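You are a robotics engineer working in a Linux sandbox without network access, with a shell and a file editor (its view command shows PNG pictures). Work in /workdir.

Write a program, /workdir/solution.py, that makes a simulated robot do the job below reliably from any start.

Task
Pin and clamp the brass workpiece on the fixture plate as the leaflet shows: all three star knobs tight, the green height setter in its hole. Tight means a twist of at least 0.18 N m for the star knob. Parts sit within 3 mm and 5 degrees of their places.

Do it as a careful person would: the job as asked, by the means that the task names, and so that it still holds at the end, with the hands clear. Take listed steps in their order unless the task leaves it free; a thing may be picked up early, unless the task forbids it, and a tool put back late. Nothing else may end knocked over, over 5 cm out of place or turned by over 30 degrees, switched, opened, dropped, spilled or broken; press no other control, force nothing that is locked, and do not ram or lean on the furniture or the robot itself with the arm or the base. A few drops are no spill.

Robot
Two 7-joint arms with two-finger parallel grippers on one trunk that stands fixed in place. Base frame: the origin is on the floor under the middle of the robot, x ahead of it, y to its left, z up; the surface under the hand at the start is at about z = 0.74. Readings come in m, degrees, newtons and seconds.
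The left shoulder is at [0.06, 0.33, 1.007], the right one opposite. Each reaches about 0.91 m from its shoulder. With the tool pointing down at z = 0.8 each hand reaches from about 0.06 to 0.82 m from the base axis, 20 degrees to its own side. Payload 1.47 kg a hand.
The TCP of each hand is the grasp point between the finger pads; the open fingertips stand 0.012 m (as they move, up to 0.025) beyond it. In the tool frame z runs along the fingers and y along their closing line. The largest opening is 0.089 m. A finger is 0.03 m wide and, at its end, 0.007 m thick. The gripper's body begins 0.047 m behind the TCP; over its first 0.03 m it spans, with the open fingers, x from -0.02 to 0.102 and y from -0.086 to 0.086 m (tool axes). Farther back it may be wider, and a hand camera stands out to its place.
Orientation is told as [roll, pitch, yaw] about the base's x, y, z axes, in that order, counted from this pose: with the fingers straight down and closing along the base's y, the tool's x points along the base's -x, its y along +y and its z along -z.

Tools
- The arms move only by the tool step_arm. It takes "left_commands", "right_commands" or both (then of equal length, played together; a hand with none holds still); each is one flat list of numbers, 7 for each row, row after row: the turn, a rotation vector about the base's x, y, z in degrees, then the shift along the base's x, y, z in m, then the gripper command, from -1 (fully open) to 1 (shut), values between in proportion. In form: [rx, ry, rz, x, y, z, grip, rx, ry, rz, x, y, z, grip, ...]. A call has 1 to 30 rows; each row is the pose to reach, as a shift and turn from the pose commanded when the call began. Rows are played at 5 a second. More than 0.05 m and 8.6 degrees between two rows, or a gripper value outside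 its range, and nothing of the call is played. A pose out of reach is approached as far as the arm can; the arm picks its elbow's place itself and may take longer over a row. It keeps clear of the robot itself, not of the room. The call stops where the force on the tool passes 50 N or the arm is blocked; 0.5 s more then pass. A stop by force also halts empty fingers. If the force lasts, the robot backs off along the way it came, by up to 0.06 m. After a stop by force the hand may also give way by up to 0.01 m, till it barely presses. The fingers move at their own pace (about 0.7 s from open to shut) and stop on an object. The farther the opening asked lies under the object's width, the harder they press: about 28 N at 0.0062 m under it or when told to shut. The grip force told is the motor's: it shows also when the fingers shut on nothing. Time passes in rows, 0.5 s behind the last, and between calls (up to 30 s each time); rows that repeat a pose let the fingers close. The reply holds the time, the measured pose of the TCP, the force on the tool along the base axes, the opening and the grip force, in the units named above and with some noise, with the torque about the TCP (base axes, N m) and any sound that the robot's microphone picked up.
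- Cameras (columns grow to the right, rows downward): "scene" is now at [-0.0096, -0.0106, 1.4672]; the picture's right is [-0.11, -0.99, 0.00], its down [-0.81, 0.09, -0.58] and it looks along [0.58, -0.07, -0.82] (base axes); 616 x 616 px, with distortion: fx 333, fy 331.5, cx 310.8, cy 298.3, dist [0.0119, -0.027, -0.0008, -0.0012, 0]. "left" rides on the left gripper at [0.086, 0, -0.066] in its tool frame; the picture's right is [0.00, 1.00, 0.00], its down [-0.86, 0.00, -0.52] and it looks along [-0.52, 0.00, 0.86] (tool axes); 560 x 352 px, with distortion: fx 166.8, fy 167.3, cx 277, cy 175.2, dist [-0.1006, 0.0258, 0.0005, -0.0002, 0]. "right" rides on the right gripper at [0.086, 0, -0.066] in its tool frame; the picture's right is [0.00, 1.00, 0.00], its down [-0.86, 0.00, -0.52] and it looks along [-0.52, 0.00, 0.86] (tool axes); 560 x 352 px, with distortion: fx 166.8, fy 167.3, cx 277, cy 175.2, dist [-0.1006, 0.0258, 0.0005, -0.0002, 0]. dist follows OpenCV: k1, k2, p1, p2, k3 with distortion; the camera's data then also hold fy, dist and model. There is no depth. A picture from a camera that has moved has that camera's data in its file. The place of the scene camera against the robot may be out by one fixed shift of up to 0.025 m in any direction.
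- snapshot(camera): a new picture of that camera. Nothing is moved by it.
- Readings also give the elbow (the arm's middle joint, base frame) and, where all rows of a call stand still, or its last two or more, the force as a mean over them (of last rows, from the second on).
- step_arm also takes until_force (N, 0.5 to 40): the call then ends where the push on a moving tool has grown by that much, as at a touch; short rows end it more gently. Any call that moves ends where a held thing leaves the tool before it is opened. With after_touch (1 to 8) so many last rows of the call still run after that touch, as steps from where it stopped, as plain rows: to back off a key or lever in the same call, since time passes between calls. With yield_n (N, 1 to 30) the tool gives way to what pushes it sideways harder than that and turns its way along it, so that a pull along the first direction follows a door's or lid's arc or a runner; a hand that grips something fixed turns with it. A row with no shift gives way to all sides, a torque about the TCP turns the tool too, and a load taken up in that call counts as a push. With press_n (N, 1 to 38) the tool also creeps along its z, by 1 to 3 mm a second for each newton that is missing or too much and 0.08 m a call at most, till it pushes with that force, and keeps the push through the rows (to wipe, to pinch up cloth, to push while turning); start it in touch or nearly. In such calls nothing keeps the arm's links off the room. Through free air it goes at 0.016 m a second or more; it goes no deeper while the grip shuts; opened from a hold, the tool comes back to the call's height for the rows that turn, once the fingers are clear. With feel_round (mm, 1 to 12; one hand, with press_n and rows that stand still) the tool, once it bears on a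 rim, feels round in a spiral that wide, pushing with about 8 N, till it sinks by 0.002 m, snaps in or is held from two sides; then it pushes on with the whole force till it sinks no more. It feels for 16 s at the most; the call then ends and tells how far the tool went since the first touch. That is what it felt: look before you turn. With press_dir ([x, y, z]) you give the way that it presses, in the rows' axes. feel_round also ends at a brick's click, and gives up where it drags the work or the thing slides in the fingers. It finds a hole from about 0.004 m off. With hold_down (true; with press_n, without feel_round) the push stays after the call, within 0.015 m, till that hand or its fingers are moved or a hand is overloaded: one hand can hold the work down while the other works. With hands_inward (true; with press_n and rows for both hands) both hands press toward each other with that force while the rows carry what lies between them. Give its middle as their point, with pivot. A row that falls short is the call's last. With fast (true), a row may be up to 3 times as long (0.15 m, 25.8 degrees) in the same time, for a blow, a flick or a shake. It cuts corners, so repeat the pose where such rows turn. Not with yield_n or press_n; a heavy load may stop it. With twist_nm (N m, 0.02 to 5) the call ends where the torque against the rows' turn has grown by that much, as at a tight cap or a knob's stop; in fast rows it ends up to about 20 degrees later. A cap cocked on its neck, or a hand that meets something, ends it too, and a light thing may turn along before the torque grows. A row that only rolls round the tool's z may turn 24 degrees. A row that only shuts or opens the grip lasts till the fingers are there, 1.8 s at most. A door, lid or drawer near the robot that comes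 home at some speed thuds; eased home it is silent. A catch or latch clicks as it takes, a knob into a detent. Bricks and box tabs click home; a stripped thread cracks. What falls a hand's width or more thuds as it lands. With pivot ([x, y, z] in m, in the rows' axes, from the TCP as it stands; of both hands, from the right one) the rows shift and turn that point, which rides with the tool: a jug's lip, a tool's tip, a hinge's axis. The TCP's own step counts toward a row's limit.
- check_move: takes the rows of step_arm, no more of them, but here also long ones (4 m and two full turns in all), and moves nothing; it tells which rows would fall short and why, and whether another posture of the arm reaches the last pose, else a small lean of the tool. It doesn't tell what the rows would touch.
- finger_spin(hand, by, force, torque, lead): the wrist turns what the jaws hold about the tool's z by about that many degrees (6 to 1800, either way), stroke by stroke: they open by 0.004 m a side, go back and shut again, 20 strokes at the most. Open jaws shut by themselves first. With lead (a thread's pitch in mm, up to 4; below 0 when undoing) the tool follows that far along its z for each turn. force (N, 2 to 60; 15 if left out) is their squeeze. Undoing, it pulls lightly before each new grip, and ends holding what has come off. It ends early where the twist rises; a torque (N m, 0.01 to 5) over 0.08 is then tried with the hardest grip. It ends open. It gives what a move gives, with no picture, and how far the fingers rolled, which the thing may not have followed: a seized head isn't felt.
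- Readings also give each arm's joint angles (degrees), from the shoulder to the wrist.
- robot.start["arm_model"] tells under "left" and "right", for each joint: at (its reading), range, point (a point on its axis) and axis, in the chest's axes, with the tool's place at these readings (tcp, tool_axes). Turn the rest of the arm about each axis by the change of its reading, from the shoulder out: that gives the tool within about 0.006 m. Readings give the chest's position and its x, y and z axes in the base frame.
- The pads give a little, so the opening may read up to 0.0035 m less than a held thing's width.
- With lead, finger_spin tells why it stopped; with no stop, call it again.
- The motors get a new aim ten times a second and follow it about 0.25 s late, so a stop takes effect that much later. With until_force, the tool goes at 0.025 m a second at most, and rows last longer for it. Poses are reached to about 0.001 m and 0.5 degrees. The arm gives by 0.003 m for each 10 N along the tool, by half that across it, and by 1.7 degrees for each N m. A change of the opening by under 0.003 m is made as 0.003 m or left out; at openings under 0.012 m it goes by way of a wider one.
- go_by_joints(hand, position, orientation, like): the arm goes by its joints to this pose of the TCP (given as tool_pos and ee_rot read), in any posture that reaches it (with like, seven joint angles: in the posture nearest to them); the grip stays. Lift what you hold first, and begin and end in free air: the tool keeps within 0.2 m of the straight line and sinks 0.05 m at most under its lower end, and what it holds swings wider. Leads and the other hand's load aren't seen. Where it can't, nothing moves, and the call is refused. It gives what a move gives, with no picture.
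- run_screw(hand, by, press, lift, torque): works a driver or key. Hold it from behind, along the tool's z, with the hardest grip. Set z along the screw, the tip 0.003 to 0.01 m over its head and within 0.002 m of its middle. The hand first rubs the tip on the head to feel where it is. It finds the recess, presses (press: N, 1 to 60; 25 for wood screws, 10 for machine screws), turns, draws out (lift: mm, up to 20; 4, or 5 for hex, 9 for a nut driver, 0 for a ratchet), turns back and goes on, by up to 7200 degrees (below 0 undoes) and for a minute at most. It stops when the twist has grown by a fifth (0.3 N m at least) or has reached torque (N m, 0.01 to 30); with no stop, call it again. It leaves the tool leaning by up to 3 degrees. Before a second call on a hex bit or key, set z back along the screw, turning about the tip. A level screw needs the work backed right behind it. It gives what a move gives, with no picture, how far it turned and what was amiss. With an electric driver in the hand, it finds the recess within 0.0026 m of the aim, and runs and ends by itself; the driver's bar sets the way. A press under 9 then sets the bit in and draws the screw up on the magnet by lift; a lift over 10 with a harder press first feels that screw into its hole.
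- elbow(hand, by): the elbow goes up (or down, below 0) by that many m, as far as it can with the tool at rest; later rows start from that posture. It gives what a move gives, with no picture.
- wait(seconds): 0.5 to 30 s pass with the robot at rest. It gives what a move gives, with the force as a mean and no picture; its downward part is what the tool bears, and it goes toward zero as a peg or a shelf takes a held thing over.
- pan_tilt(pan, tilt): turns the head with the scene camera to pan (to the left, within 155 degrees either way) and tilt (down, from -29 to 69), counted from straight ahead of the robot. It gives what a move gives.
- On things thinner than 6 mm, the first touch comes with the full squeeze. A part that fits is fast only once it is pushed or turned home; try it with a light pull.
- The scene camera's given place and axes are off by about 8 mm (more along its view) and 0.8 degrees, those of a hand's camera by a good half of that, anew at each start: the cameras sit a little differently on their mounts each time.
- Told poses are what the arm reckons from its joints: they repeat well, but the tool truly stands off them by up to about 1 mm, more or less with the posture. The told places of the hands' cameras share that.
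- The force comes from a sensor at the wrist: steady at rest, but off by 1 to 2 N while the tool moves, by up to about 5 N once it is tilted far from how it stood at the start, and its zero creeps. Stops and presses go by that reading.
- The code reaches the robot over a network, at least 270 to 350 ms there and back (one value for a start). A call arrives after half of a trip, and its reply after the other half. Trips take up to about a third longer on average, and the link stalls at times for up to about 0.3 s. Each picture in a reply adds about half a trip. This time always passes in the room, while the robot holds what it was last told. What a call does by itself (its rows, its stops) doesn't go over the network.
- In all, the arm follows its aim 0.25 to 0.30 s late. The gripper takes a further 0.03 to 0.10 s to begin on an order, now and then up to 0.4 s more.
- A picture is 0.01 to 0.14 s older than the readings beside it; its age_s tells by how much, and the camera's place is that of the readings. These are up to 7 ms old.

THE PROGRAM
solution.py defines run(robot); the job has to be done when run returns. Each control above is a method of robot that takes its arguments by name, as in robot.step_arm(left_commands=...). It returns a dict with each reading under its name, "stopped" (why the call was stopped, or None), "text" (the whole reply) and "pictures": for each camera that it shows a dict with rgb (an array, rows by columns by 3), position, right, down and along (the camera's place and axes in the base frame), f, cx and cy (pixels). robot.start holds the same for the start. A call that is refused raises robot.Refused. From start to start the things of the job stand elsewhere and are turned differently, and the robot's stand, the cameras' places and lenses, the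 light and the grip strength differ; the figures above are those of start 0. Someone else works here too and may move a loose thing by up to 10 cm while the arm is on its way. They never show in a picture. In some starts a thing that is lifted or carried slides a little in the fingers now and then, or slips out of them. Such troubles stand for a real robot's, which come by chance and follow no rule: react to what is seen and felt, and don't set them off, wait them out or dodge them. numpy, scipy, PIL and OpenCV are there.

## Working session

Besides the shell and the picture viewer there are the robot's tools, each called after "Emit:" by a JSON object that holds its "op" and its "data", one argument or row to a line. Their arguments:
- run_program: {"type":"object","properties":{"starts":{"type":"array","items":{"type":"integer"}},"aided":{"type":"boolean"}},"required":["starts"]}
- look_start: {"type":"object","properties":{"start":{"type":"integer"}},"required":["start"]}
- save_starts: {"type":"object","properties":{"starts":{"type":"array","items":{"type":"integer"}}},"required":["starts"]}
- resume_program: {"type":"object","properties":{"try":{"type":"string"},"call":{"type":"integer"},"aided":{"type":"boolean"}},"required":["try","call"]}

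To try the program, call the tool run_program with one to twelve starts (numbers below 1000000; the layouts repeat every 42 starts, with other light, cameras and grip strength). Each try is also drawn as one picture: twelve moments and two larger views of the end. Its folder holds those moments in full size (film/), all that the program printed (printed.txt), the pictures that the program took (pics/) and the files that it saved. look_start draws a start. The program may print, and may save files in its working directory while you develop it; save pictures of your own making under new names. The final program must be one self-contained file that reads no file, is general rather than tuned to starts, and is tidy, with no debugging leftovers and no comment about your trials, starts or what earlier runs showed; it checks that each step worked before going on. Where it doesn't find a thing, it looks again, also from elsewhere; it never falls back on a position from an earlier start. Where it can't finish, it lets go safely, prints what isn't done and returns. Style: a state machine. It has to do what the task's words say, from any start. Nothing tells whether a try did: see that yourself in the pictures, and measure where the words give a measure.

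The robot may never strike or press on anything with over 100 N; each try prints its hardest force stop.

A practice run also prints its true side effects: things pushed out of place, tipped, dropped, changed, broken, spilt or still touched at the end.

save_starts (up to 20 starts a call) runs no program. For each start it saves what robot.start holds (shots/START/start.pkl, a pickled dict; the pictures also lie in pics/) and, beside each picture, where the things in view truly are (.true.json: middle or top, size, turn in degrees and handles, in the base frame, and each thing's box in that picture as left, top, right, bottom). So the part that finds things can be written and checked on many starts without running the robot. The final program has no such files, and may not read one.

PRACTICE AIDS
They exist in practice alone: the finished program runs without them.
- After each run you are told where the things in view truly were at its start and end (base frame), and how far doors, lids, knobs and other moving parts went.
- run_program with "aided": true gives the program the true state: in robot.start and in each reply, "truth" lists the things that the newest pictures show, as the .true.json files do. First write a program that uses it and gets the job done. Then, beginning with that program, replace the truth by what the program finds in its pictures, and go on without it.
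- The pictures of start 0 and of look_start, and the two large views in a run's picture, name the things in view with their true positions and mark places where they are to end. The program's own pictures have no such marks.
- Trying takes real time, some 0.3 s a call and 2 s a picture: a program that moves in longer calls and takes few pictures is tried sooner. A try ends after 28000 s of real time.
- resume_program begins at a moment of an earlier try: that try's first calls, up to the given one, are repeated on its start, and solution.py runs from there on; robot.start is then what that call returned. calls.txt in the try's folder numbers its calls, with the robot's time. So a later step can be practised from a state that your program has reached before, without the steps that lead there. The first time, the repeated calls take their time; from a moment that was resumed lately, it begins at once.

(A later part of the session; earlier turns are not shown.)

View /workdir/v/a.png

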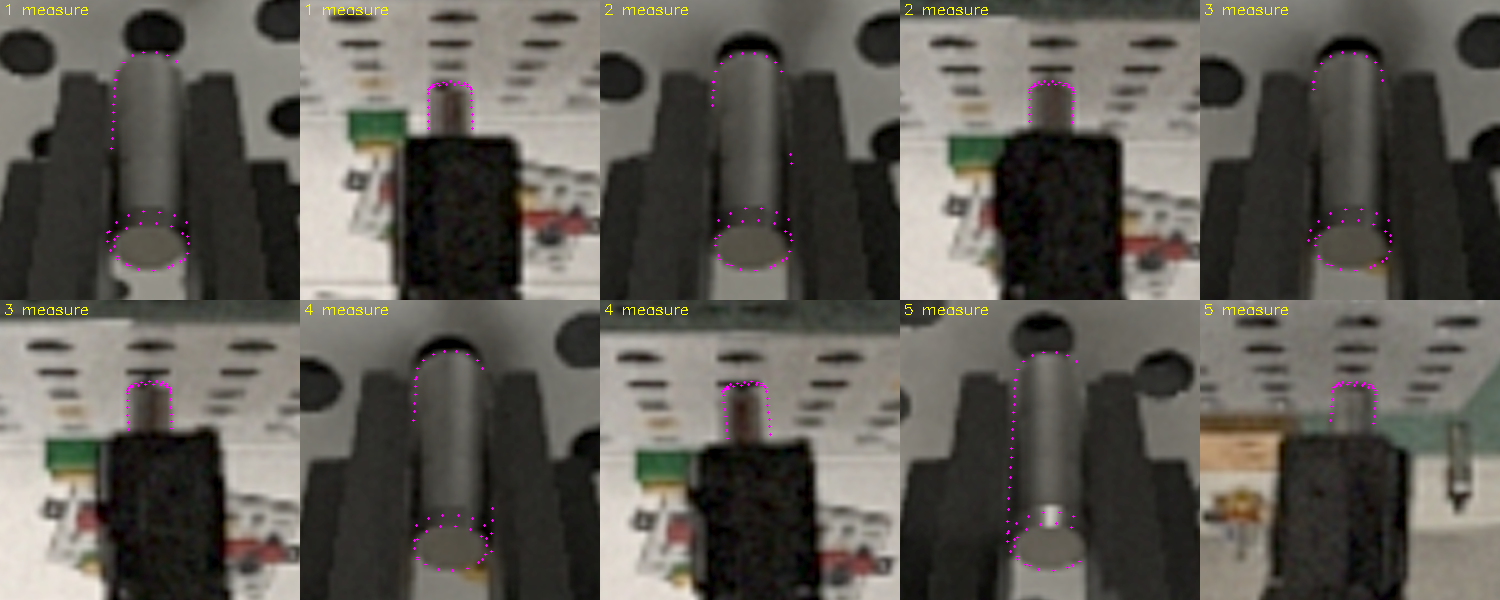

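```bash
cd /workdir && ls && wc -l src/*.py && cat build.sh dev_head.py dev/full.py
```

```text
build.sh
common.py
core.py
dev
dev_head.py
fits.py
mk.sh
pics
pt.sh
replay.py
runs
shots
solution.py
src
start0
t1.py
t10.py
t11.py
t12.py
t13.py
t14.py
t2.py
t3.py
t4.py
t5.py
t6.py
t7.py
t8.py
t9.py
v
xlib.py
  200 src/a_geometry.py
   84 src/b_shapes.py
  312 src/c_vision.py
  289 src/c_work_finder.py
  213 src/d_motion.py
  368 src/e_planning.py
  433 src/f_job.py
 1899 total
#!/bin/bash
# build.sh            -> final solution.py ; build.sh dev.py -> sources + dev helpers + that file
cd /workdir
cat src/*.py > core.py; echo "log = lambda *a: None" >> core.py
if [ -z "$1" ]; then cat src/*.py | grep -v '#DEV$' > solution.py; else cat src/*.py dev_head.py "$@" > solution.py; fi
python3 -c "import ast;ast.parse(open('solution.py').read())"


# ---------------------------------------------------------------- DEV
import pickle, time, traceback, io
def log(*a):
    with open('log.txt','a') as f: f.write(' '.join(str(v) for v in a)+'\n')
np.set_printoptions(suppress=True, precision=4, linewidth=200)
class Recorder:
    def __init__(s, robot):
        s._r=robot; s.Refused=robot.Refused; s.start=robot.start; s.n=0; s.clock=0
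        s.f=open('calls.pkl','wb'); pickle.dump(('start',{},robot.start),s.f)
    def __getattr__(s,name):
        def call(**kw):
            try: rep=getattr(s._r,name)(**kw)
            except s.Refused as e:
                pickle.dump((name,kw,('refused',str(e))),s.f); log('REFUSED',name,e); raise
            s.n+=1; s.clock=rep.get('clock',s.clock)
            pickle.dump((name,kw,rep),s.f); s.f.flush()
            extra=[l for l in rep['text'].split('\n') if not l.startswith(('clock','left_','right_','chest','head','taken','left joints','right joints'))]
            if extra and name!='check_move': log(f'   [{s.n} t={s.clock}]',name,{k:v for k,v in kw.items() if 'commands' not in k},extra)
            return rep
        return call

import os
TRUTH={}
NAMES={'dowel pin':PIN,'black heel post':POST,'green height setter':SETTER,'star knob':KNOB,'brown spoil board':BOARD,'brass workpiece':WORKPIECE,'red strap clamp':CLAMP,'pin holder':PIN_HOLDER,'knob holder':KNOB_HOLDER}
def log_things(job):
    for t in job.planner.things:
        if t.shape in SIGNS or t.shape is LEAFLET: log('   thing',t.shape.name,t.centre.round(3),int(angle_between(t.pose.axis,Z)))
FITS=[0]
def log_fit(tag,finder,shape,before,pose,tool=None):
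    B=np.eye(3) if tool is None else tool.R
    FITS[0]+=1
    log('   fit',FITS[0],tag,shape.name,((pose(shape.centre)-before(shape.centre))@B/MM).round(2),(turn_vector(pose.R@before.R.T)@B).round(2),'merit',np.round(finder.merit(shape,pose),2),[round(edge_support(shape,pose,v)[1],2) for v in finder.views])
    ims=[]
    for v in finder.views:
        pts,px,_=v.outline(shape,pose); ok=v.shows(pts,px); c=v.project(pose(shape.centre))
        r=max(30,np.abs(px-c).max()*1.25); k=150/r
        im=cv2.warpAffine(v.rgb,np.array([[k,0,150-k*c[0]],[0,k,150-k*c[1]]]),(300,300),flags=cv2.INTER_CUBIC)
        im=(255*(im/255.)**0.7).astype(np.uint8)
        for p,o in zip(px,ok):
            if o: cv2.circle(im,tuple(np.round((p-c)*k+150).astype(int).tolist()),1,(255,0,255),-1)
        cv2.putText(im,f'{FITS[0]} {tag}',(3,14),0,.5,(255,255,0)); ims.append(im)
    cv2.imwrite(f'fit_{FITS[0]:03d}.png',np.hstack(ims)[...,::-1])
SHAPES={k:v for k,v in list(globals().items()) if isinstance(v,Shape)}
class Pk(pickle.Pickler):
    def persistent_id(s,o):
        if isinstance(o,Shape): return next(k for k,v in SHAPES.items() if v is o)
        if isinstance(o,Recorder): return 'robot'
        if isinstance(o,type) and o.__name__ in ('Pose','Thing','Ground','Planner','Place','Grasp','Hand','Link','Job','View','Solid') and o is globals()[o.__name__]: return 'class:'+o.__name__
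class Un(pickle.Unpickler):
    def persistent_load(s,k): return s.robot if k=='robot' else globals()[k[6:]] if k.startswith('class:') else SHAPES[k]
def checkpoint(job,state):
    if job.places:
        r=job.link.reading; job.link.reading={k:v for k,v in r.items() if k!='pictures'}
        os.makedirs('ck',exist_ok=True)
        with open(f'ck/{job.link.robot.n:04d}.pkl','wb') as f: Pk(f).dump((job,state.__name__))
    if STOP(job,state.__name__): raise SystemError('stop')
STOP=lambda job,name: False
RESUME=None
def run(robot):
    robot=Recorder(robot)
    try:
        if RESUME:
            u=Un(open(f'/workdir/runs/{RESUME[0]}/ck/{RESUME[1]:04d}.pkl','rb')); u.robot=robot; job,name=u.load(); robot.n=RESUME[1]
            job.stand_back=getattr(job,RESUME[2] if len(RESUME)>2 else name); first=job.stand_back
            def once():
                del job.stand_back; return first
            job.stand_back=once
        else: job=Job(robot)
        job.run()
    except Exception as e:
        log(traceback.format_exc()); print('ERR',repr(e)[:200])
    print('t',robot.clock,'cpu',round(time.process_time()))
STOP=lambda job,name: job.mishaps>=4
```

```bash
cd /workdir && cat src/a_geometry.py src/b_shapes.py
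```

```text
"""Milling set-up: pin and clamp a brass workpiece on a fixture plate with two arms.

The hand cameras are calibrated on the plate's hole grid. Parts are found by fitting
their shapes to the pictures, stood upright by a handover where they lie, measured in
the fingers over their holes and lowered under force control. Every step is checked.
"""
import collections
import functools
import heapq
import itertools
from types import SimpleNamespace

import cv2
import numpy as np
from scipy.optimize import least_squares
from scipy.spatial import cKDTree
from scipy.spatial.transform import Rotation

cv2.setNumThreads(1)

# ---------------------------------------------------------------- geometry

MM = 0.001
X, Y, Z = np.eye(3)


def unit(v):
    return v / (np.linalg.norm(v, axis=-1, keepdims=True) + 1e-12)


def turn(axis, degrees):
    return cv2.Rodrigues(np.asarray(axis, float) * np.radians(degrees))[0]


def turn_vector(matrix):
    return Rotation.from_matrix(matrix).as_rotvec(degrees=True)


def angle_between(a, b):
    return np.degrees(np.arccos(np.clip(unit(a) @ unit(b), -1, 1)))


def swing(a, b):
    """The shortest turn that takes direction a to direction b."""
    axis = np.cross(a, b)
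    if np.linalg.norm(axis) < 1e-9:
        axis = np.cross(a, X if abs(a[0]) < 0.9 else Y)
    return turn(unit(axis), angle_between(a, b))


def circle(radius, count=24):
    a = np.arange(count) * 2 * np.pi / count
    return radius * np.c_[np.cos(a), np.sin(a)]


def rectangle(length, width):
    return np.array([[1, -1], [1, 1], [-1, 1], [-1, -1]]) * [length / 2, width / 2]


def at_height(points, z):
    return np.c_[points, np.full(len(points), z)]


def lattice(*axes):
    return np.stack(np.meshgrid(*axes, indexing="ij"), -1).reshape(-1, len(axes))


class Pose:
    """A rigid motion; calling it maps points."""

    def __init__(self, p=(0, 0, 0), R=None):
        self.p = np.array(p, float)
        self.R = np.eye(3) if R is None else np.array(R, float)

    def __call__(self, points):
        return np.asarray(points) @ self.R.T + self.p

    def __matmul__(self, other):
        return Pose(self(other.p), self.R @ other.R)

    @property
    def inverse(self):
        return Pose(-self.R.T @ self.p, self.R.T)

    @property
    def axis(self):
        return self.R[:, 2]

    def shifted(self, by):
        return Pose(self.p + by, self.R)

    def turned(self, matrix, about):
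        return Pose(about + matrix @ (self.p - about), matrix @ self.R)


class Solid:
    """A convex prism along z, given in millimetres."""

    def __init__(self, outline, low, high, colour=0):
        self.outline = np.array(outline, float) * MM
        self.low, self.high, self.colour = low * MM, high * MM, colour
        self.sides = np.roll(self.outline, -1, 0) - self.outline
        self.normals = unit(self.sides[:, ::-1] * [1, -1])
        self.planes = np.r_[at_height(self.normals, 0), [Z, -Z]]
        self.limits = np.r_[(self.normals * self.outline).sum(1), self.high, -self.low]

    def depth(self, points):
        """How far points lie inside; below zero outside."""
        return (self.limits - points @ self.planes.T).min(-1)

    def entry(self, eye, rays, inset=0.0):
        """The multiples of the rays from the eye at which they enter; infinite for a miss."""
        rate = rays @ self.planes.T
        ratio = (self.limits - inset - self.planes @ eye) / np.where(np.abs(rate) < 1e-12, 1e-12, rate)
        enters = np.where(rate < 0, ratio, 0).max(-1)
        leaves = np.where(rate >= 0, ratio, np.inf).min(-1)
        return np.where(leaves > np.maximum(enters, 0), enters, np.inf)

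    @property
    def corners(self):
        return np.r_[at_height(self.outline, self.low), at_height(self.outline, self.high)]

    def rim(self, step):
        """Evenly spaced points round the outline, with their tangents."""
        lengths = np.linalg.norm(self.sides, axis=1)
        ends = np.cumsum(lengths)
        count = max(12, int(ends[-1] / step))
        way = (np.arange(count) + 0.5) * ends[-1] / count
        side = np.searchsorted(ends, way)
        tangents = unit(self.sides)[side]
        return self.outline[side] + tangents * (way - ends[side] + lengths[side])[:, None], tangents


class Shape:
    """A union of solids with through holes: its edges as seen, and points on its skin."""

    def __init__(self, name, solids, holes=(), step=2.0, round_=False):
        self.name, self.solids, self.round, self.step = name, solids, round_, step * MM
        self.holes = np.array(holes, float).reshape(-1, 3) * MM
        self.height = max(s.high for s in solids)
        corners = np.concatenate([s.outline for s in solids])
        self.centre = np.r_[(corners.min(0) + corners.max(0)) / 2, self.height / 2]
        rims, skin = [], []
        for index, solid in enumerate(solids):
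            flat, along = solid.rim(self.step)
            outward = at_height(along[:, ::-1] * [1, -1], 0)
            inner = lattice(*(np.arange(a + self.step * 0.75, b, self.step * 1.5)
                              for a, b in zip(solid.outline.min(0), solid.outline.max(0))))
            inner = inner[solid.depth(at_height(inner, (solid.low + solid.high) / 2)) > 0]
            for earlier in solids[:index]:
                if (earlier.low, earlier.high) == (solid.low, solid.high):
                    inner = inner[earlier.depth(at_height(inner, (solid.low + solid.high) / 2)) <= 0]
            for x, y, radius in self.holes:
                inner = inner[np.hypot(*(inner - [x, y]).T) > radius + MM]
            for z, way in ((solid.low, -Z), (solid.high, Z)):
                points = at_height(flat, z)
                rims.append(np.c_[points, at_height(along, 0)][self.free(points + 0.2 * MM * (outward - way))
                                                               & self.free(points + 0.2 * MM * way)])
                traits = [*way, solid.colour, (1.5 * self.step) ** 2]
                skin.append(np.c_[at_height(inner, z), np.tile(traits, (len(inner), 1))])
            levels = self.levels(solid, 1.5 * self.step)
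            area = np.linalg.norm(solid.sides, axis=1).sum() * (solid.high - solid.low) / len(flat) / len(levels)
            for z in levels:
                skin.append(np.c_[at_height(flat, z), outward, np.tile([solid.colour, area], (len(flat), 1))])
        for (x, y, radius), z in itertools.product(self.holes, (0, self.height)):
            ring = circle(1, 20)
            rims.append(np.c_[at_height(ring * radius + [x, y], z), at_height(ring[:, ::-1] * [-1, 1], 0)])
        self.rims = np.concatenate(rims)
        skin = np.concatenate(skin)
        skin = skin[self.free(skin[:, :3] + 0.2 * MM * skin[:, 3:6])]
        self.skin, self.normals = skin[:, :3], skin[:, 3:6]
        self.colours, self.areas = skin[:, 6].astype(int), skin[:, 7]
        self.cloud = np.r_[self.skin, self.rims[:, :3]]
        self.radius = np.linalg.norm(self.cloud - self.centre, axis=1).max()

    @staticmethod
    def levels(solid, step):
        count = max(1, round((solid.high - solid.low) / step))
        return solid.low + (np.arange(count) + 0.5) * (solid.high - solid.low) / count

    def free(self, points):
        return self.gap(points) >= 0

    def gap(self, points):
        """About how far points lie outside; below zero inside."""
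        return -np.max([s.depth(points) for s in self.solids], 0)

    def hides(self, eye, points):
        return np.any([s.entry(eye, points - eye, 0.1 * MM) < 1 for s in self.solids], 0)

    def edges(self, eye):
        """Points and tangents of the rims and flanks that show from an eye in the shape's frame."""
        found = [self.rims]
        for solid in self.solids:
            facing = ((eye[:2] - solid.outline) * solid.normals).sum(1) > 0
            for corner in solid.outline[facing != np.roll(facing, 1)]:
                found.append([[*corner, z, 0, 0, 1] for z in self.levels(solid, self.step)])
        found = np.concatenate(found)
        found = found[~self.hides(eye, found[:, :3])]
        return found[:, :3], found[:, 3:]


# ---------------------------------------------------------------- the kit and the gripper

MAT, BEIGE, BLACK, PLASTIC, STEEL, THREAD, RED, BRASS, BROWN, WOOD, GREEN, WHITE, PAPER, ANY = range(14)
PITCH = 25
INSERTS = [(1, 1), (1, 7), (3, 4)]
PLATE_HEIGHT = 16 * MM


def hole(row, column):
    """A hole's place on the plate in millimetres: rows from the robot, columns from the left."""
    return (row - 2) * PITCH, (4 - column) * PITCH


def turned_part(name, *sections, extra=()):
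    solids = [Solid(circle(d / 2), low, high, colour) for d, low, high, colour in sections]
    return Shape(name, solids + list(extra), round_=True)


def star_arm(degrees):
    outline = np.array([[16.2, -1.5], [16.2, 1.5], [12, 4.2], [-12, 4.2], [-16.2, 1.5], [-16.2, -1.5],
                        [-12, -4.2], [12, -4.2]])
    return Solid(outline @ turn(Z, degrees)[:2, :2].T, 50, 64, PLASTIC)


PIN = turned_part("dowel pin", (12, 1, 35, STEEL), (10, 0, 36, STEEL))
POST = turned_part("heel post", (9.5, 0, 2, BLACK), (11.7, 1.5, 12, BLACK), (18, 11, 33, BLACK),
                   (7, 32, 40, BLACK), (4.5, 39, 42, BLACK))
SETTER = turned_part("height setter", (11.7, 0.5, 12, STEEL), (26, 11, 28, GREEN), (20, 27, 31, BRASS))
KNOB = turned_part("star knob", (7.6, 0.2, 39, THREAD), (16, 38, 51, PLASTIC),
                   extra=[star_arm(a) for a in (0, 60, 120)])
BOARD = Shape("spoil board", [Solid(rectangle(100, 56), 0, 12, BROWN)], [(25, 0, 6.3), (-25, 0, 6.3)], 3)
WORKPIECE = Shape("workpiece", [Solid(rectangle(100, 56), 0, 10, BRASS)], [(25, 0, 6.3), (-25, 0, 6.3)], 3)
CLAMP = Shape("strap clamp", [Solid([[-9.5, -11], [47, -11], [61.5, -6], [61.5, 6], [47, 11], [-9.5, 11]],
                                    0, 10, RED)], [(0, 0, 3.9), (25, 0, 4.5)], 2.5)
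PLATE = Shape("fixture plate", [Solid(rectangle(136, 237), 0, 16, WHITE)],
              [(*hole(*h), 4 if h in INSERTS else 6.1) for h in itertools.product(range(5), range(9))], 3)
LUG = Shape("plate lug", [Solid(rectangle(22, 22), 0, 5, ANY), Solid(circle(5, 8), 4, 9, ANY)], step=3)
PIN_HOLDER = Shape("pin holder", [Solid(rectangle(150, 96), 0, 16, WOOD)],
                   [(x, y, 6.4) for x in (-50, 0, 50) for y in (-24, 24)], 3)
KNOB_HOLDER = Shape("knob holder", [Solid(rectangle(156, 46), 0, 38, WOOD)],
                    [(x, 0, 4.5) for x in (-58, 0, 58)], 3)
LEAFLET = Shape("leaflet", [Solid([[0, 0], [193, 0], [153, 265]], 0, 420, PAPER)], step=6)

FULL_OPENING = 0.0889
CAMERA_IN_TOOL = np.array([0.086, 0, -0.066])


def fingertip(opening):
    """How far the fingertips stand beyond the TCP; the linkage swings them out as it shuts."""
    return np.sqrt(0.055 ** 2 - (opening / 2 - 0.009) ** 2) - 0.0299


def gripper_boxes(opening):
    """Boxes round fingers, linkage, body, camera and wrist: low and high corners in the tool frame."""
    h, t = opening / 2 / MM, fingertip(opening) / MM
    finger = [((-15.5, h, t - 18), (15.5, h + 7.5, t)),
              ((-16, h, t - 42), (16, h + 13, t - 18)),
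              ((-18, h, t - 52), (18, h + 24, t - 42)),
              ((-18, h, t - 72), (18, h + 36, t - 52)),
              ((-19, 0, -105), (19, h + 43, t - 68))]
    mirrored = [((a[0], -b[1], a[2]), (b[0], -a[1], b[2])) for a, b in finger]
    body = [((-22, -52, -75), (22, 52, -47)),
            ((-39, -52, -150), (39, 52, -70)),
            ((-48, -48, -300), (48, 48, -150)),
            ((20, -22, -110), (104, 22, -48))]
    return np.array(finger + mirrored + body) * MM


def gripper_shape(opening, with_camera=True):
    boxes = gripper_boxes(opening)[:None if with_camera else -1] / MM
    solids = [Solid(rectangle(*(b - a)[:2] + 1) + (a + b)[:2] / 2, a[2], b[2] + 1, ANY) for a, b in boxes]
    return SimpleNamespace(solids=solids, holes=())


@functools.cache
def gripper_cloud(opening):
    """Points along the edges of the gripper's boxes."""
    lines = []
    for box, axis in itertools.product(gripper_boxes(opening), range(3)):
        ticks = [np.linspace(*box[:, k], 2 + (k == axis) * int(np.ptp(box[:, k]) / 0.008)) for k in range(3)]
        lines.append(lattice(*ticks))
    return np.concatenate(lines)
```

```bash
cd /workdir && cat src/c_vision.py
```

```text
# ---------------------------------------------------------------- pictures

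# Each material's looks, facing up and facing sideways, as (share, mean, spread) of
# log(red / green), log(blue / green) and log brightness, all relative to the bench mat.
LOOKS = {
    MAT: [[(0.85, (0, 0, 0), (0.03, 0.02, 0.06)), (0.1, (0.07, 0.04, 0.05), (0.04, 0.025, 0.08)),
           (0.05, (0, 0, -0.2), (0.04, 0.03, 0.15))]] * 2,
    BEIGE: [[(1, (0.25, 0.04, 0.58), (0.025, 0.02, 0.14))]] * 2,
    BLACK: [[(0.7, (0.18, 0.19, -0.45), (0.03, 0.03, 0.25)), (0.3, (0.08, 0.09, -0.4), (0.04, 0.035, 0.2))],
            [(0.6, (0, 0.08, -1.1), (0.05, 0.045, 0.22)), (0.4, (0.15, 0.18, -0.9), (0.045, 0.035, 0.22))]],
    PLASTIC: [[(0.7, (0.22, 0.14, -0.4), (0.025, 0.025, 0.25)), (0.3, (0.14, 0.08, -0.45), (0.04, 0.03, 0.25))],
              [(0.5, (0.2, 0.13, -0.75), (0.035, 0.03, 0.3)), (0.5, (0.06, 0.04, -1.1), (0.06, 0.04, 0.3))]],
    STEEL: [[(0.8, (0.22, 0.08, 0.45), (0.035, 0.025, 0.22)), (0.2, (0.15, 0.04, 0.1), (0.05, 0.03, 0.25))],
            [(0.7, (0.01, -0.03, -0.3), (0.035, 0.022, 0.12)), (0.3, (0.16, 0.03, -0.05), (0.06, 0.035, 0.3))]],
    THREAD: [[(1, (0.21, 0.06, 0), (0.035, 0.025, 0.22))],
             [(0.4, (0.23, 0.08, 0), (0.03, 0.025, 0.3)), (0.6, (0.12, 0.03, -0.3), (0.05, 0.03, 0.16))]],
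    RED: [[(1, (1.25, 0.02, -0.1), (0.17, 0.035, 0.16))], [(1, (1.1, -0.04, -0.9), (0.35, 0.05, 0.3))]],
    BRASS: [[(0.75, (0.41, -0.5, 0.35), (0.04, 0.08, 0.2)), (0.25, (0.31, -0.2, 0.9), (0.05, 0.17, 0.15))],
            [(1, (0.22, -0.55, -0.5), (0.11, 0.17, 0.25))]],
    BROWN: [[(1, (0.51, -0.14, 0.13), (0.03, 0.022, 0.12))], [(1, (0.45, -0.18, -0.8), (0.08, 0.05, 0.25))]],
    WOOD: [[(1, (0.49, -0.25, 0.4), (0.035, 0.04, 0.13))], [(1, (0.47, -0.33, -0.48), (0.05, 0.05, 0.2))]],
    GREEN: [[(1, (-0.37, -0.39, -0.1), (0.17, 0.08, 0.2))], [(1, (-0.6, -0.43, -0.63), (0.12, 0.07, 0.21))]],
    WHITE: [[(0.9, (0.22, 0.13, 0.8), (0.022, 0.022, 0.18)), (0.1, (0.22, 0.12, 0.3), (0.025, 0.025, 0.2))],
            [(0.4, (0.15, 0.09, 0), (0.035, 0.025, 0.3)), (0.6, (0.03, 0.02, -0.4), (0.04, 0.025, 0.17))]],
    PAPER: [[(1, (0.24, 0.09, 0.7), (0.025, 0.022, 0.25))]] * 2,
}
TONE_LOW, TONE_STEP, TONE_COUNT = np.array([-0.9, -0.8, -1.7]), np.array([0.025, 0.025, 0.07]), (100, 46, 42)


def likelihood_tables():
    """Log likelihoods of every tone: per material and facing, and per material as a backdrop."""
    tones = (lattice(*map(np.arange, TONE_COUNT)) + 0.5) * TONE_STEP + TONE_LOW
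    faces = np.array([[np.log(sum(share / np.prod(spread) / (1 + (((tones - mean) / spread) ** 2).sum(1) / 5) ** 4
                                  for share, mean, spread in look) + 0.05) for look in LOOKS[material]]
                      for material in range(ANY)], np.float32)
    backdrops = np.r_[faces.max(1), [faces.max((0, 1))]]
    backdrops[PAPER] = backdrops[ANY]
    return faces, backdrops


FACE_TABLE, BACKDROP_TABLE = likelihood_tables()


class View:
    """A picture with its camera, and maps of the depth and material of what is known to be in it."""

    def __init__(self, picture, mount=Pose()):
        self.told = Pose(picture["position"], np.transpose([picture[k] for k in ("right", "down", "along")]))
        self.camera = self.told @ mount
        self.focal = np.array([picture["f"], picture.get("fy", picture["f"])])
        self.middle = np.array([picture["cx"], picture["cy"]])
        self.lens = np.array(picture.get("dist", np.zeros(5)), float)
        self.rgb = np.asarray(picture["rgb"], np.uint8)
        self.size = np.array(self.rgb.shape[1::-1])
        self.depth = np.full(self.size[::-1] // 2, np.inf, np.float32)
        self.material = np.full(self.depth.shape, ANY, np.uint8)
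        self.in_hole = np.zeros(self.depth.shape, bool)
        self.backdrop = None
        self.arms = []

    def smooth(self):
        return cv2.GaussianBlur(self.rgb, (0, 0), 0.6)

    def tones(self):
        """Each pixel's place in the likelihood tables."""
        logs = np.log(cv2.GaussianBlur(self.rgb.astype(np.float32), (0, 0), 0.8) + 8)
        red, green, blue = np.moveaxis(logs, 2, 0)
        tones = np.dstack([red - green, blue - green, logs.mean(2)])
        mat = (tones[..., 0] < -0.11) & (tones[..., 0] > -0.45) & (tones[..., 1] < 0) & (green > np.log(40))
        if mat.sum() > 500:
            tones -= np.median(tones[mat], 0)
        mat = (np.abs(tones) < [0.1, 0.07, 0.6]).all(2).astype(np.float32)
        local = cv2.GaussianBlur(cv2.resize(np.dstack([mat * tones[..., 2], mat]), None, fx=0.25, fy=0.25,
                                            interpolation=cv2.INTER_AREA), (0, 0), 3)
        tones[..., 2] -= cv2.resize(local[..., 0] / (local[..., 1] + 0.05), tuple(self.size))
        index = np.clip((tones - TONE_LOW) / TONE_STEP, 0, np.subtract(TONE_COUNT, 1)).astype(int)
        return np.ravel_multi_index(np.moveaxis(index, 2, 0), TONE_COUNT).astype(np.int32)

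    def evidence(self, points, material, sideways, against=None):
        """Per point, from -1 to 1, how far its pixel looks like that material and not like the backdrop; and whether it shows."""
        if self.backdrop is None:
            near = np.ones((3, 3), np.uint8)
            plain = (cv2.dilate(self.material, near) == cv2.erode(self.material, near)) & ~self.in_hole
            self.backdrop = np.where(plain, self.material, ANY)
        pixels = self.project(points)
        u, v = np.moveaxis(np.clip(pixels + 0.5, 0, self.size - 1).astype(int), -1, 0)
        tone = self.tones[v, u]
        behind = self.backdrop[v // 2, u // 2] if against is None else against
        odds = FACE_TABLE[material, sideways, tone] - BACKDROP_TABLE[behind, tone]
        return np.clip(odds / 3, -1, 1), self.shows(points, pixels)

    def project(self, points):
        local = (points - self.camera.p) @ self.camera.R
        xy = local[..., :2] / np.maximum(local[..., 2:], 1e-3)
        k1, k2, p1, p2, k3 = self.lens
        r2 = np.minimum((xy ** 2).sum(-1, keepdims=True), 9)
        bent = xy * (1 + r2 * (k1 + r2 * (k2 + r2 * k3)) + 2 * (xy @ [p2, p1])[..., None]) + r2 * [p2, p1]
        return np.clip(bent * self.focal + self.middle, -1e4, 1e4)

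    def rays(self, pixels):
        matrix = np.array([[self.focal[0], 0, self.middle[0]], [0, self.focal[1], self.middle[1]], [0, 0, 1]])
        xy = cv2.undistortPointsIter(np.asarray(pixels, float).reshape(-1, 1, 2), matrix, self.lens, None, None,
                                     (cv2.TERM_CRITERIA_COUNT, 12, 0))
        return unit(at_height(xy[:, 0], 1)) @ self.camera.R.T

    @staticmethod
    def sample(image, pixels, how=cv2.INTER_LINEAR):
        flat = pixels.reshape(-1, 2).astype(np.float32)
        padded = np.r_[flat, np.zeros((1024 - len(flat) % 1024, 2), np.float32)].reshape(-1, 1024, 2)
        values = cv2.remap(image, padded, None, how, borderMode=cv2.BORDER_REPLICATE)
        return values.reshape(-1, *image.shape[2:])[:len(flat)].reshape(*pixels.shape[:-1], *image.shape[2:])

    def cover(self, shape, pose):
        """Notes that a shape stands here and hides what lies behind it."""
        eye, self.backdrop = pose.inverse(self.camera.p), None
        for solid in shape.solids:
            corners = pose(solid.corners)
            ahead = (corners - self.camera.p) @ self.camera.axis > 5 * MM
            if not ahead.any() or solid.depth(eye) > 0:
                continue
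            low, high = np.zeros(2, int), self.size // 2
            if ahead.all():
                pixels = self.project(corners) / 2
                spare = 2 + 0.1 * np.ptp(pixels, axis=0).max()
                low = np.clip(pixels.min(0) - spare, low, high).astype(int)
                high = np.clip(pixels.max(0) + spare, low, high).astype(int)
            if (high > low).all():
                v, u = lattice(np.arange(low[1], high[1]), np.arange(low[0], high[0])).T
                rays = self.half_rays()[v, u] @ (self.camera.R.T @ pose.R)
                depth = solid.entry(eye, rays)
                nearer = depth < self.depth[v, u]
                v, u, depth, rays = v[nearer], u[nearer], depth[nearer], rays[nearer]
                self.depth[v, u], self.material[v, u] = depth, solid.colour
                hits = eye + rays * depth[:, None]
                self.in_hole[v, u] = False
                for x, y, _ in shape.holes:
                    self.in_hole[v, u] |= np.hypot(hits[:, 0] - x, hits[:, 1] - y) < 7.5 * MM

    def clear(self, ground=None):
        """Forgets all that was covered, but for the robot's own hands."""
        self.depth[:], self.material[:], self.in_hole[:], self.backdrop = np.inf, ANY, False, None
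        if ground:
            rays = self.half_rays() @ self.camera.R.T
            way = (ground.level - self.camera.p[2]) / np.minimum(rays[..., 2:], -1e-3)
            self.material[:] = ground.material_at(self.camera.p + rays * way)
        for shape, pose in self.arms:
            self.cover(shape, pose)

    known_rays = {}

    def half_rays(self):
        key = (*self.focal, *self.middle)
        if key not in self.known_rays:
            pixels = lattice(*(np.arange(n) * 2 + 0.5 for n in self.depth.shape))[:, ::-1]
            self.known_rays[key] = (self.rays(pixels) @ self.camera.R).reshape(*self.depth.shape, 3)
        return self.known_rays[key]

    def shows(self, points, pixels=None):
        pixels = self.project(points) if pixels is None else pixels
        inside = ((pixels > 4) & (pixels < self.size - 5)).all(-1)
        distance = np.linalg.norm(points - self.camera.p, axis=-1)
        return inside & (distance < self.sample(self.depth, (pixels - 0.5) / 2, cv2.INTER_NEAREST) + 3 * MM)

    def weight(self, points):
        return np.minimum(1, 0.2 ** 2 / ((points - self.camera.p) ** 2).sum(-1))

    def outline(self, shape, pose):
        """The shape's visible edge points, their pixels, and the edges' normals in the picture."""
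        points, tangents = shape.edges(pose.inverse(self.camera.p))
        points, tangents = pose(points), tangents @ pose.R.T
        pixels = self.project(points)
        normals = unit(self.project(points + 0.1 * MM * tangents) - pixels)[:, ::-1] * [1, -1]
        return points, pixels, normals

    def find_edges(self, pixels, normals, reach):
        """Per point, the offset along its normal to the likeliest edge, and that edge's weight."""
        steps = np.arange(-reach - 1, reach + 1.01, 0.5)
        profile = self.sample(self.smooth, pixels[:, None] + steps[:, None] * normals[:, None], cv2.INTER_CUBIC)
        profile = profile.astype(np.float32)
        slope = np.linalg.norm(profile[:, 2:] - profile[:, :-2], axis=-1)
        before, here, after = slope[:, :-2], slope[:, 1:-1], slope[:, 2:]
        peaks = np.where((here >= before) & (here > after), here, 0)
        best = (np.sqrt(peaks) * np.exp(-0.5 * (steps[2:-2] / reach * 1.3) ** 2)).argmax(1)
        before, here, after, peak = (a[np.arange(len(best)), best] for a in (before, here, after, peaks))
        offset = steps[2:-2][best] + 0.25 * (after - before) / np.maximum(2 * here - before - after, 1e-3)
        contrast = peak / (profile.mean((1, 2)) + 25)
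        return np.clip(offset, -reach, reach), np.clip((contrast - 0.04) / 0.15, 0, 1)


def refine(shape, pose, views, slack, reaches=(4, 3, 2, 1.5), basis=np.eye(3)):
    """Fits a shape's pose to the edges in the views.

    slack holds the expected errors of the given pose along and about the basis' axes,
    in millimetres and degrees.
    """
    scale = np.r_[np.array(slack[:3]) * MM, np.radians(slack[3:])]
    moved = np.zeros(6)
    for reach in reaches:
        centre, terms = pose(shape.centre), []
        for view in views:
            points, pixels, normals = view.outline(shape, pose)
            seen = view.shows(points, pixels)
            if seen.sum() < 6:
                continue
            points, pixels, normals = points[seen], pixels[seen], normals[seen]
            offset, weight = view.find_edges(pixels, normals, reach)
            pull = np.stack([((view.project(points + 1e-5 * e) - pixels) * normals).sum(1) / 1e-5
                             for e in np.eye(3)], 1)
            per_pixel = min(1.0, shape.step * view.focal[0] / np.linalg.norm(centre - view.camera.p) / 2)
            terms.append(np.c_[np.c_[pull @ basis, np.cross(points - centre, pull) @ basis] * scale,
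                               offset, weight * per_pixel])
        if not terms:
            break
        terms = np.concatenate(terms)
        jacobian, offset, weight = terms[:, :6], terms[:, 6], terms[:, 7]
        step = np.zeros(6)
        for spread in (reach / 1.5, reach / 2.5, reach / 4):
            w = weight / (1 + ((offset - jacobian @ step) / spread) ** 2) ** 2 / 0.7 ** 2
            step = np.linalg.solve((jacobian.T * w) @ jacobian + np.eye(6), (jacobian.T * w) @ offset - moved)
        moved += step
        step *= scale
        pose = pose.turned(cv2.Rodrigues(basis @ step[3:])[0], centre).shifted(basis @ step[:3])
    return pose


def edge_support(shape, pose, view):
    """How many of the shape's edge points show in a view, and what share lies on edges there."""
    points, pixels, normals = view.outline(shape, pose)
    seen = view.shows(points, pixels)
    if not seen.any():
        return 0, 0.0
    offset, weight = view.find_edges(pixels[seen], normals[seen], 2)
    return seen.sum(), float(np.mean(weight * np.exp(-0.5 * (offset / 0.8) ** 2)))


def plan_view(view, image, centre, half, step):
    """The image laid out on a level patch round a centre; also the patch's points."""
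    xs, ys = (np.arange(-round(h / step), round(h / step) + 1) * step for h in half)
    points = (at_height(lattice(xs, ys), 0) + centre).reshape(len(xs), len(ys), 3)
    return view.sample(image, view.project(points)), points


def match_plate(view, centre, reach, step, rises, yaws):
    """Matches the plate's pattern of holes and inserts round a guess of its top's middle."""
    grey = np.log(view.rgb.astype(np.float32).min(2) + 10)
    colour = view.rgb.astype(np.float32)
    yellow = (colour[..., 0] - colour[..., 2]) / (colour.sum(2) + 30)
    half = np.array([0.085, 0.130])
    detail = lambda image: image - cv2.GaussianBlur(image, (0, 0), 10 * MM / step)
    best = (-1, None)
    for rise, yaw in itertools.product(rises, yaws):
        flat = plan_view(view, grey, np.zeros(3), half, step)[1] @ turn(Z, yaw)
        gaps = np.linalg.norm(flat[:, :, None, :2] - PLATE.holes[:, :2], axis=-1)
        face = (PLATE.solids[0].depth(flat + 5 * MM * Z) > 0) & (gaps.min(-1) > 6 * MM)
        inserts = gaps[..., PLATE.holes[:, 2] < 5 * MM].min(-1) < 8 * MM
        score = 0
        for image, pattern, weight in ((grey, face, 0.7), (yellow, inserts, 0.3)):
            patch, points = plan_view(view, image, centre + rise * Z, half + reach, step)
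            score = score + weight * cv2.matchTemplate(detail(patch), detail(pattern.astype(np.float32)),
                                                       cv2.TM_CCOEFF_NORMED)
        i, j = np.unravel_index(score.argmax(), score.shape)
        if score[i, j] > best[0]:
            top = points[i + face.shape[0] // 2, j + face.shape[1] // 2]
            best = (score[i, j], Pose(top - PLATE_HEIGHT * Z, turn(Z, yaw)))
    return best


def sight_plate(view, guess):
    """The plate's pose from the centres of its open holes, starting within 3 mm; None if too few show."""
    grey = view.rgb.astype(np.float32).mean(2)
    holes = at_height(PLATE.holes[PLATE.holes[:, 2] > 5 * MM, :2], PLATE_HEIGHT)
    ring, radii = at_height(circle(1), 0), np.arange(2, 10.5, 0.25) * MM
    harmonics = np.c_[ring[:, :2], np.ones(len(ring))]
    pose = guess
    for tolerance in (1.0, 0.6, 0.3, 0.3):
        points = pose(holes[:, None, None] + ring[:, None] * radii[:, None])
        profile = view.sample(grey, view.project(points))
        dark, bright = profile[..., :4].mean(-1, keepdims=True), profile[..., -4:].mean(-1, keepdims=True)
        rim = radii[0] + 0.25 * MM * np.clip((bright - profile) / (bright - dark + 1e-3), 0, 1).sum(-1)
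        fit = rim @ np.linalg.pinv(harmonics).T
        good = (((rim - fit @ harmonics.T).std(1) < tolerance * MM) & (bright > 1.4 * dark).all((1, 2))
                & view.shows(points[:, :, -1]).all(1))
        if good.sum() < 10:
            return None
        local = view.camera.inverse(pose(holes + at_height(fit[:, :2], 0)))[good]
        start = view.camera.inverse @ pose
        spin, shift = cv2.solvePnPRefineLM(holes[good], local[:, :2] / local[:, 2:], np.eye(3), None,
                                           cv2.Rodrigues(start.R)[0], start.p.reshape(3, 1).copy())
        pose = view.camera @ Pose(shift.ravel(), cv2.Rodrigues(spin)[0])
    return pose


def calibrate(sightings):
    """From (told camera pose, plate pose in that camera) pairs: the camera's mount error and the plate's pose."""
    first = sightings[0][0] @ sightings[0][1]

    def unpack(x):
        return (Pose(x[:3] * MM, cv2.Rodrigues(np.radians(x[3:6]))[0]),
                Pose(first.p + x[6:9] * MM, turn(Z, x[9])))

    def misfit(x):
        mount, plate = unpack(x)
        seen = [told @ mount @ relative for told, relative in sightings]
        errors = [np.r_[(s.p - plate.p) / MM, 2 * turn_vector(s.R @ plate.R.T)] for s in seen]
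        return np.r_[np.ravel(errors), x[:3] / 40, x[3:6] / 4]

    result = least_squares(misfit, np.zeros(10), loss="soft_l1", f_scale=0.5)
    return (*unpack(result.x), np.abs(result.fun[:-6]).reshape(-1, 6).max(1))
```

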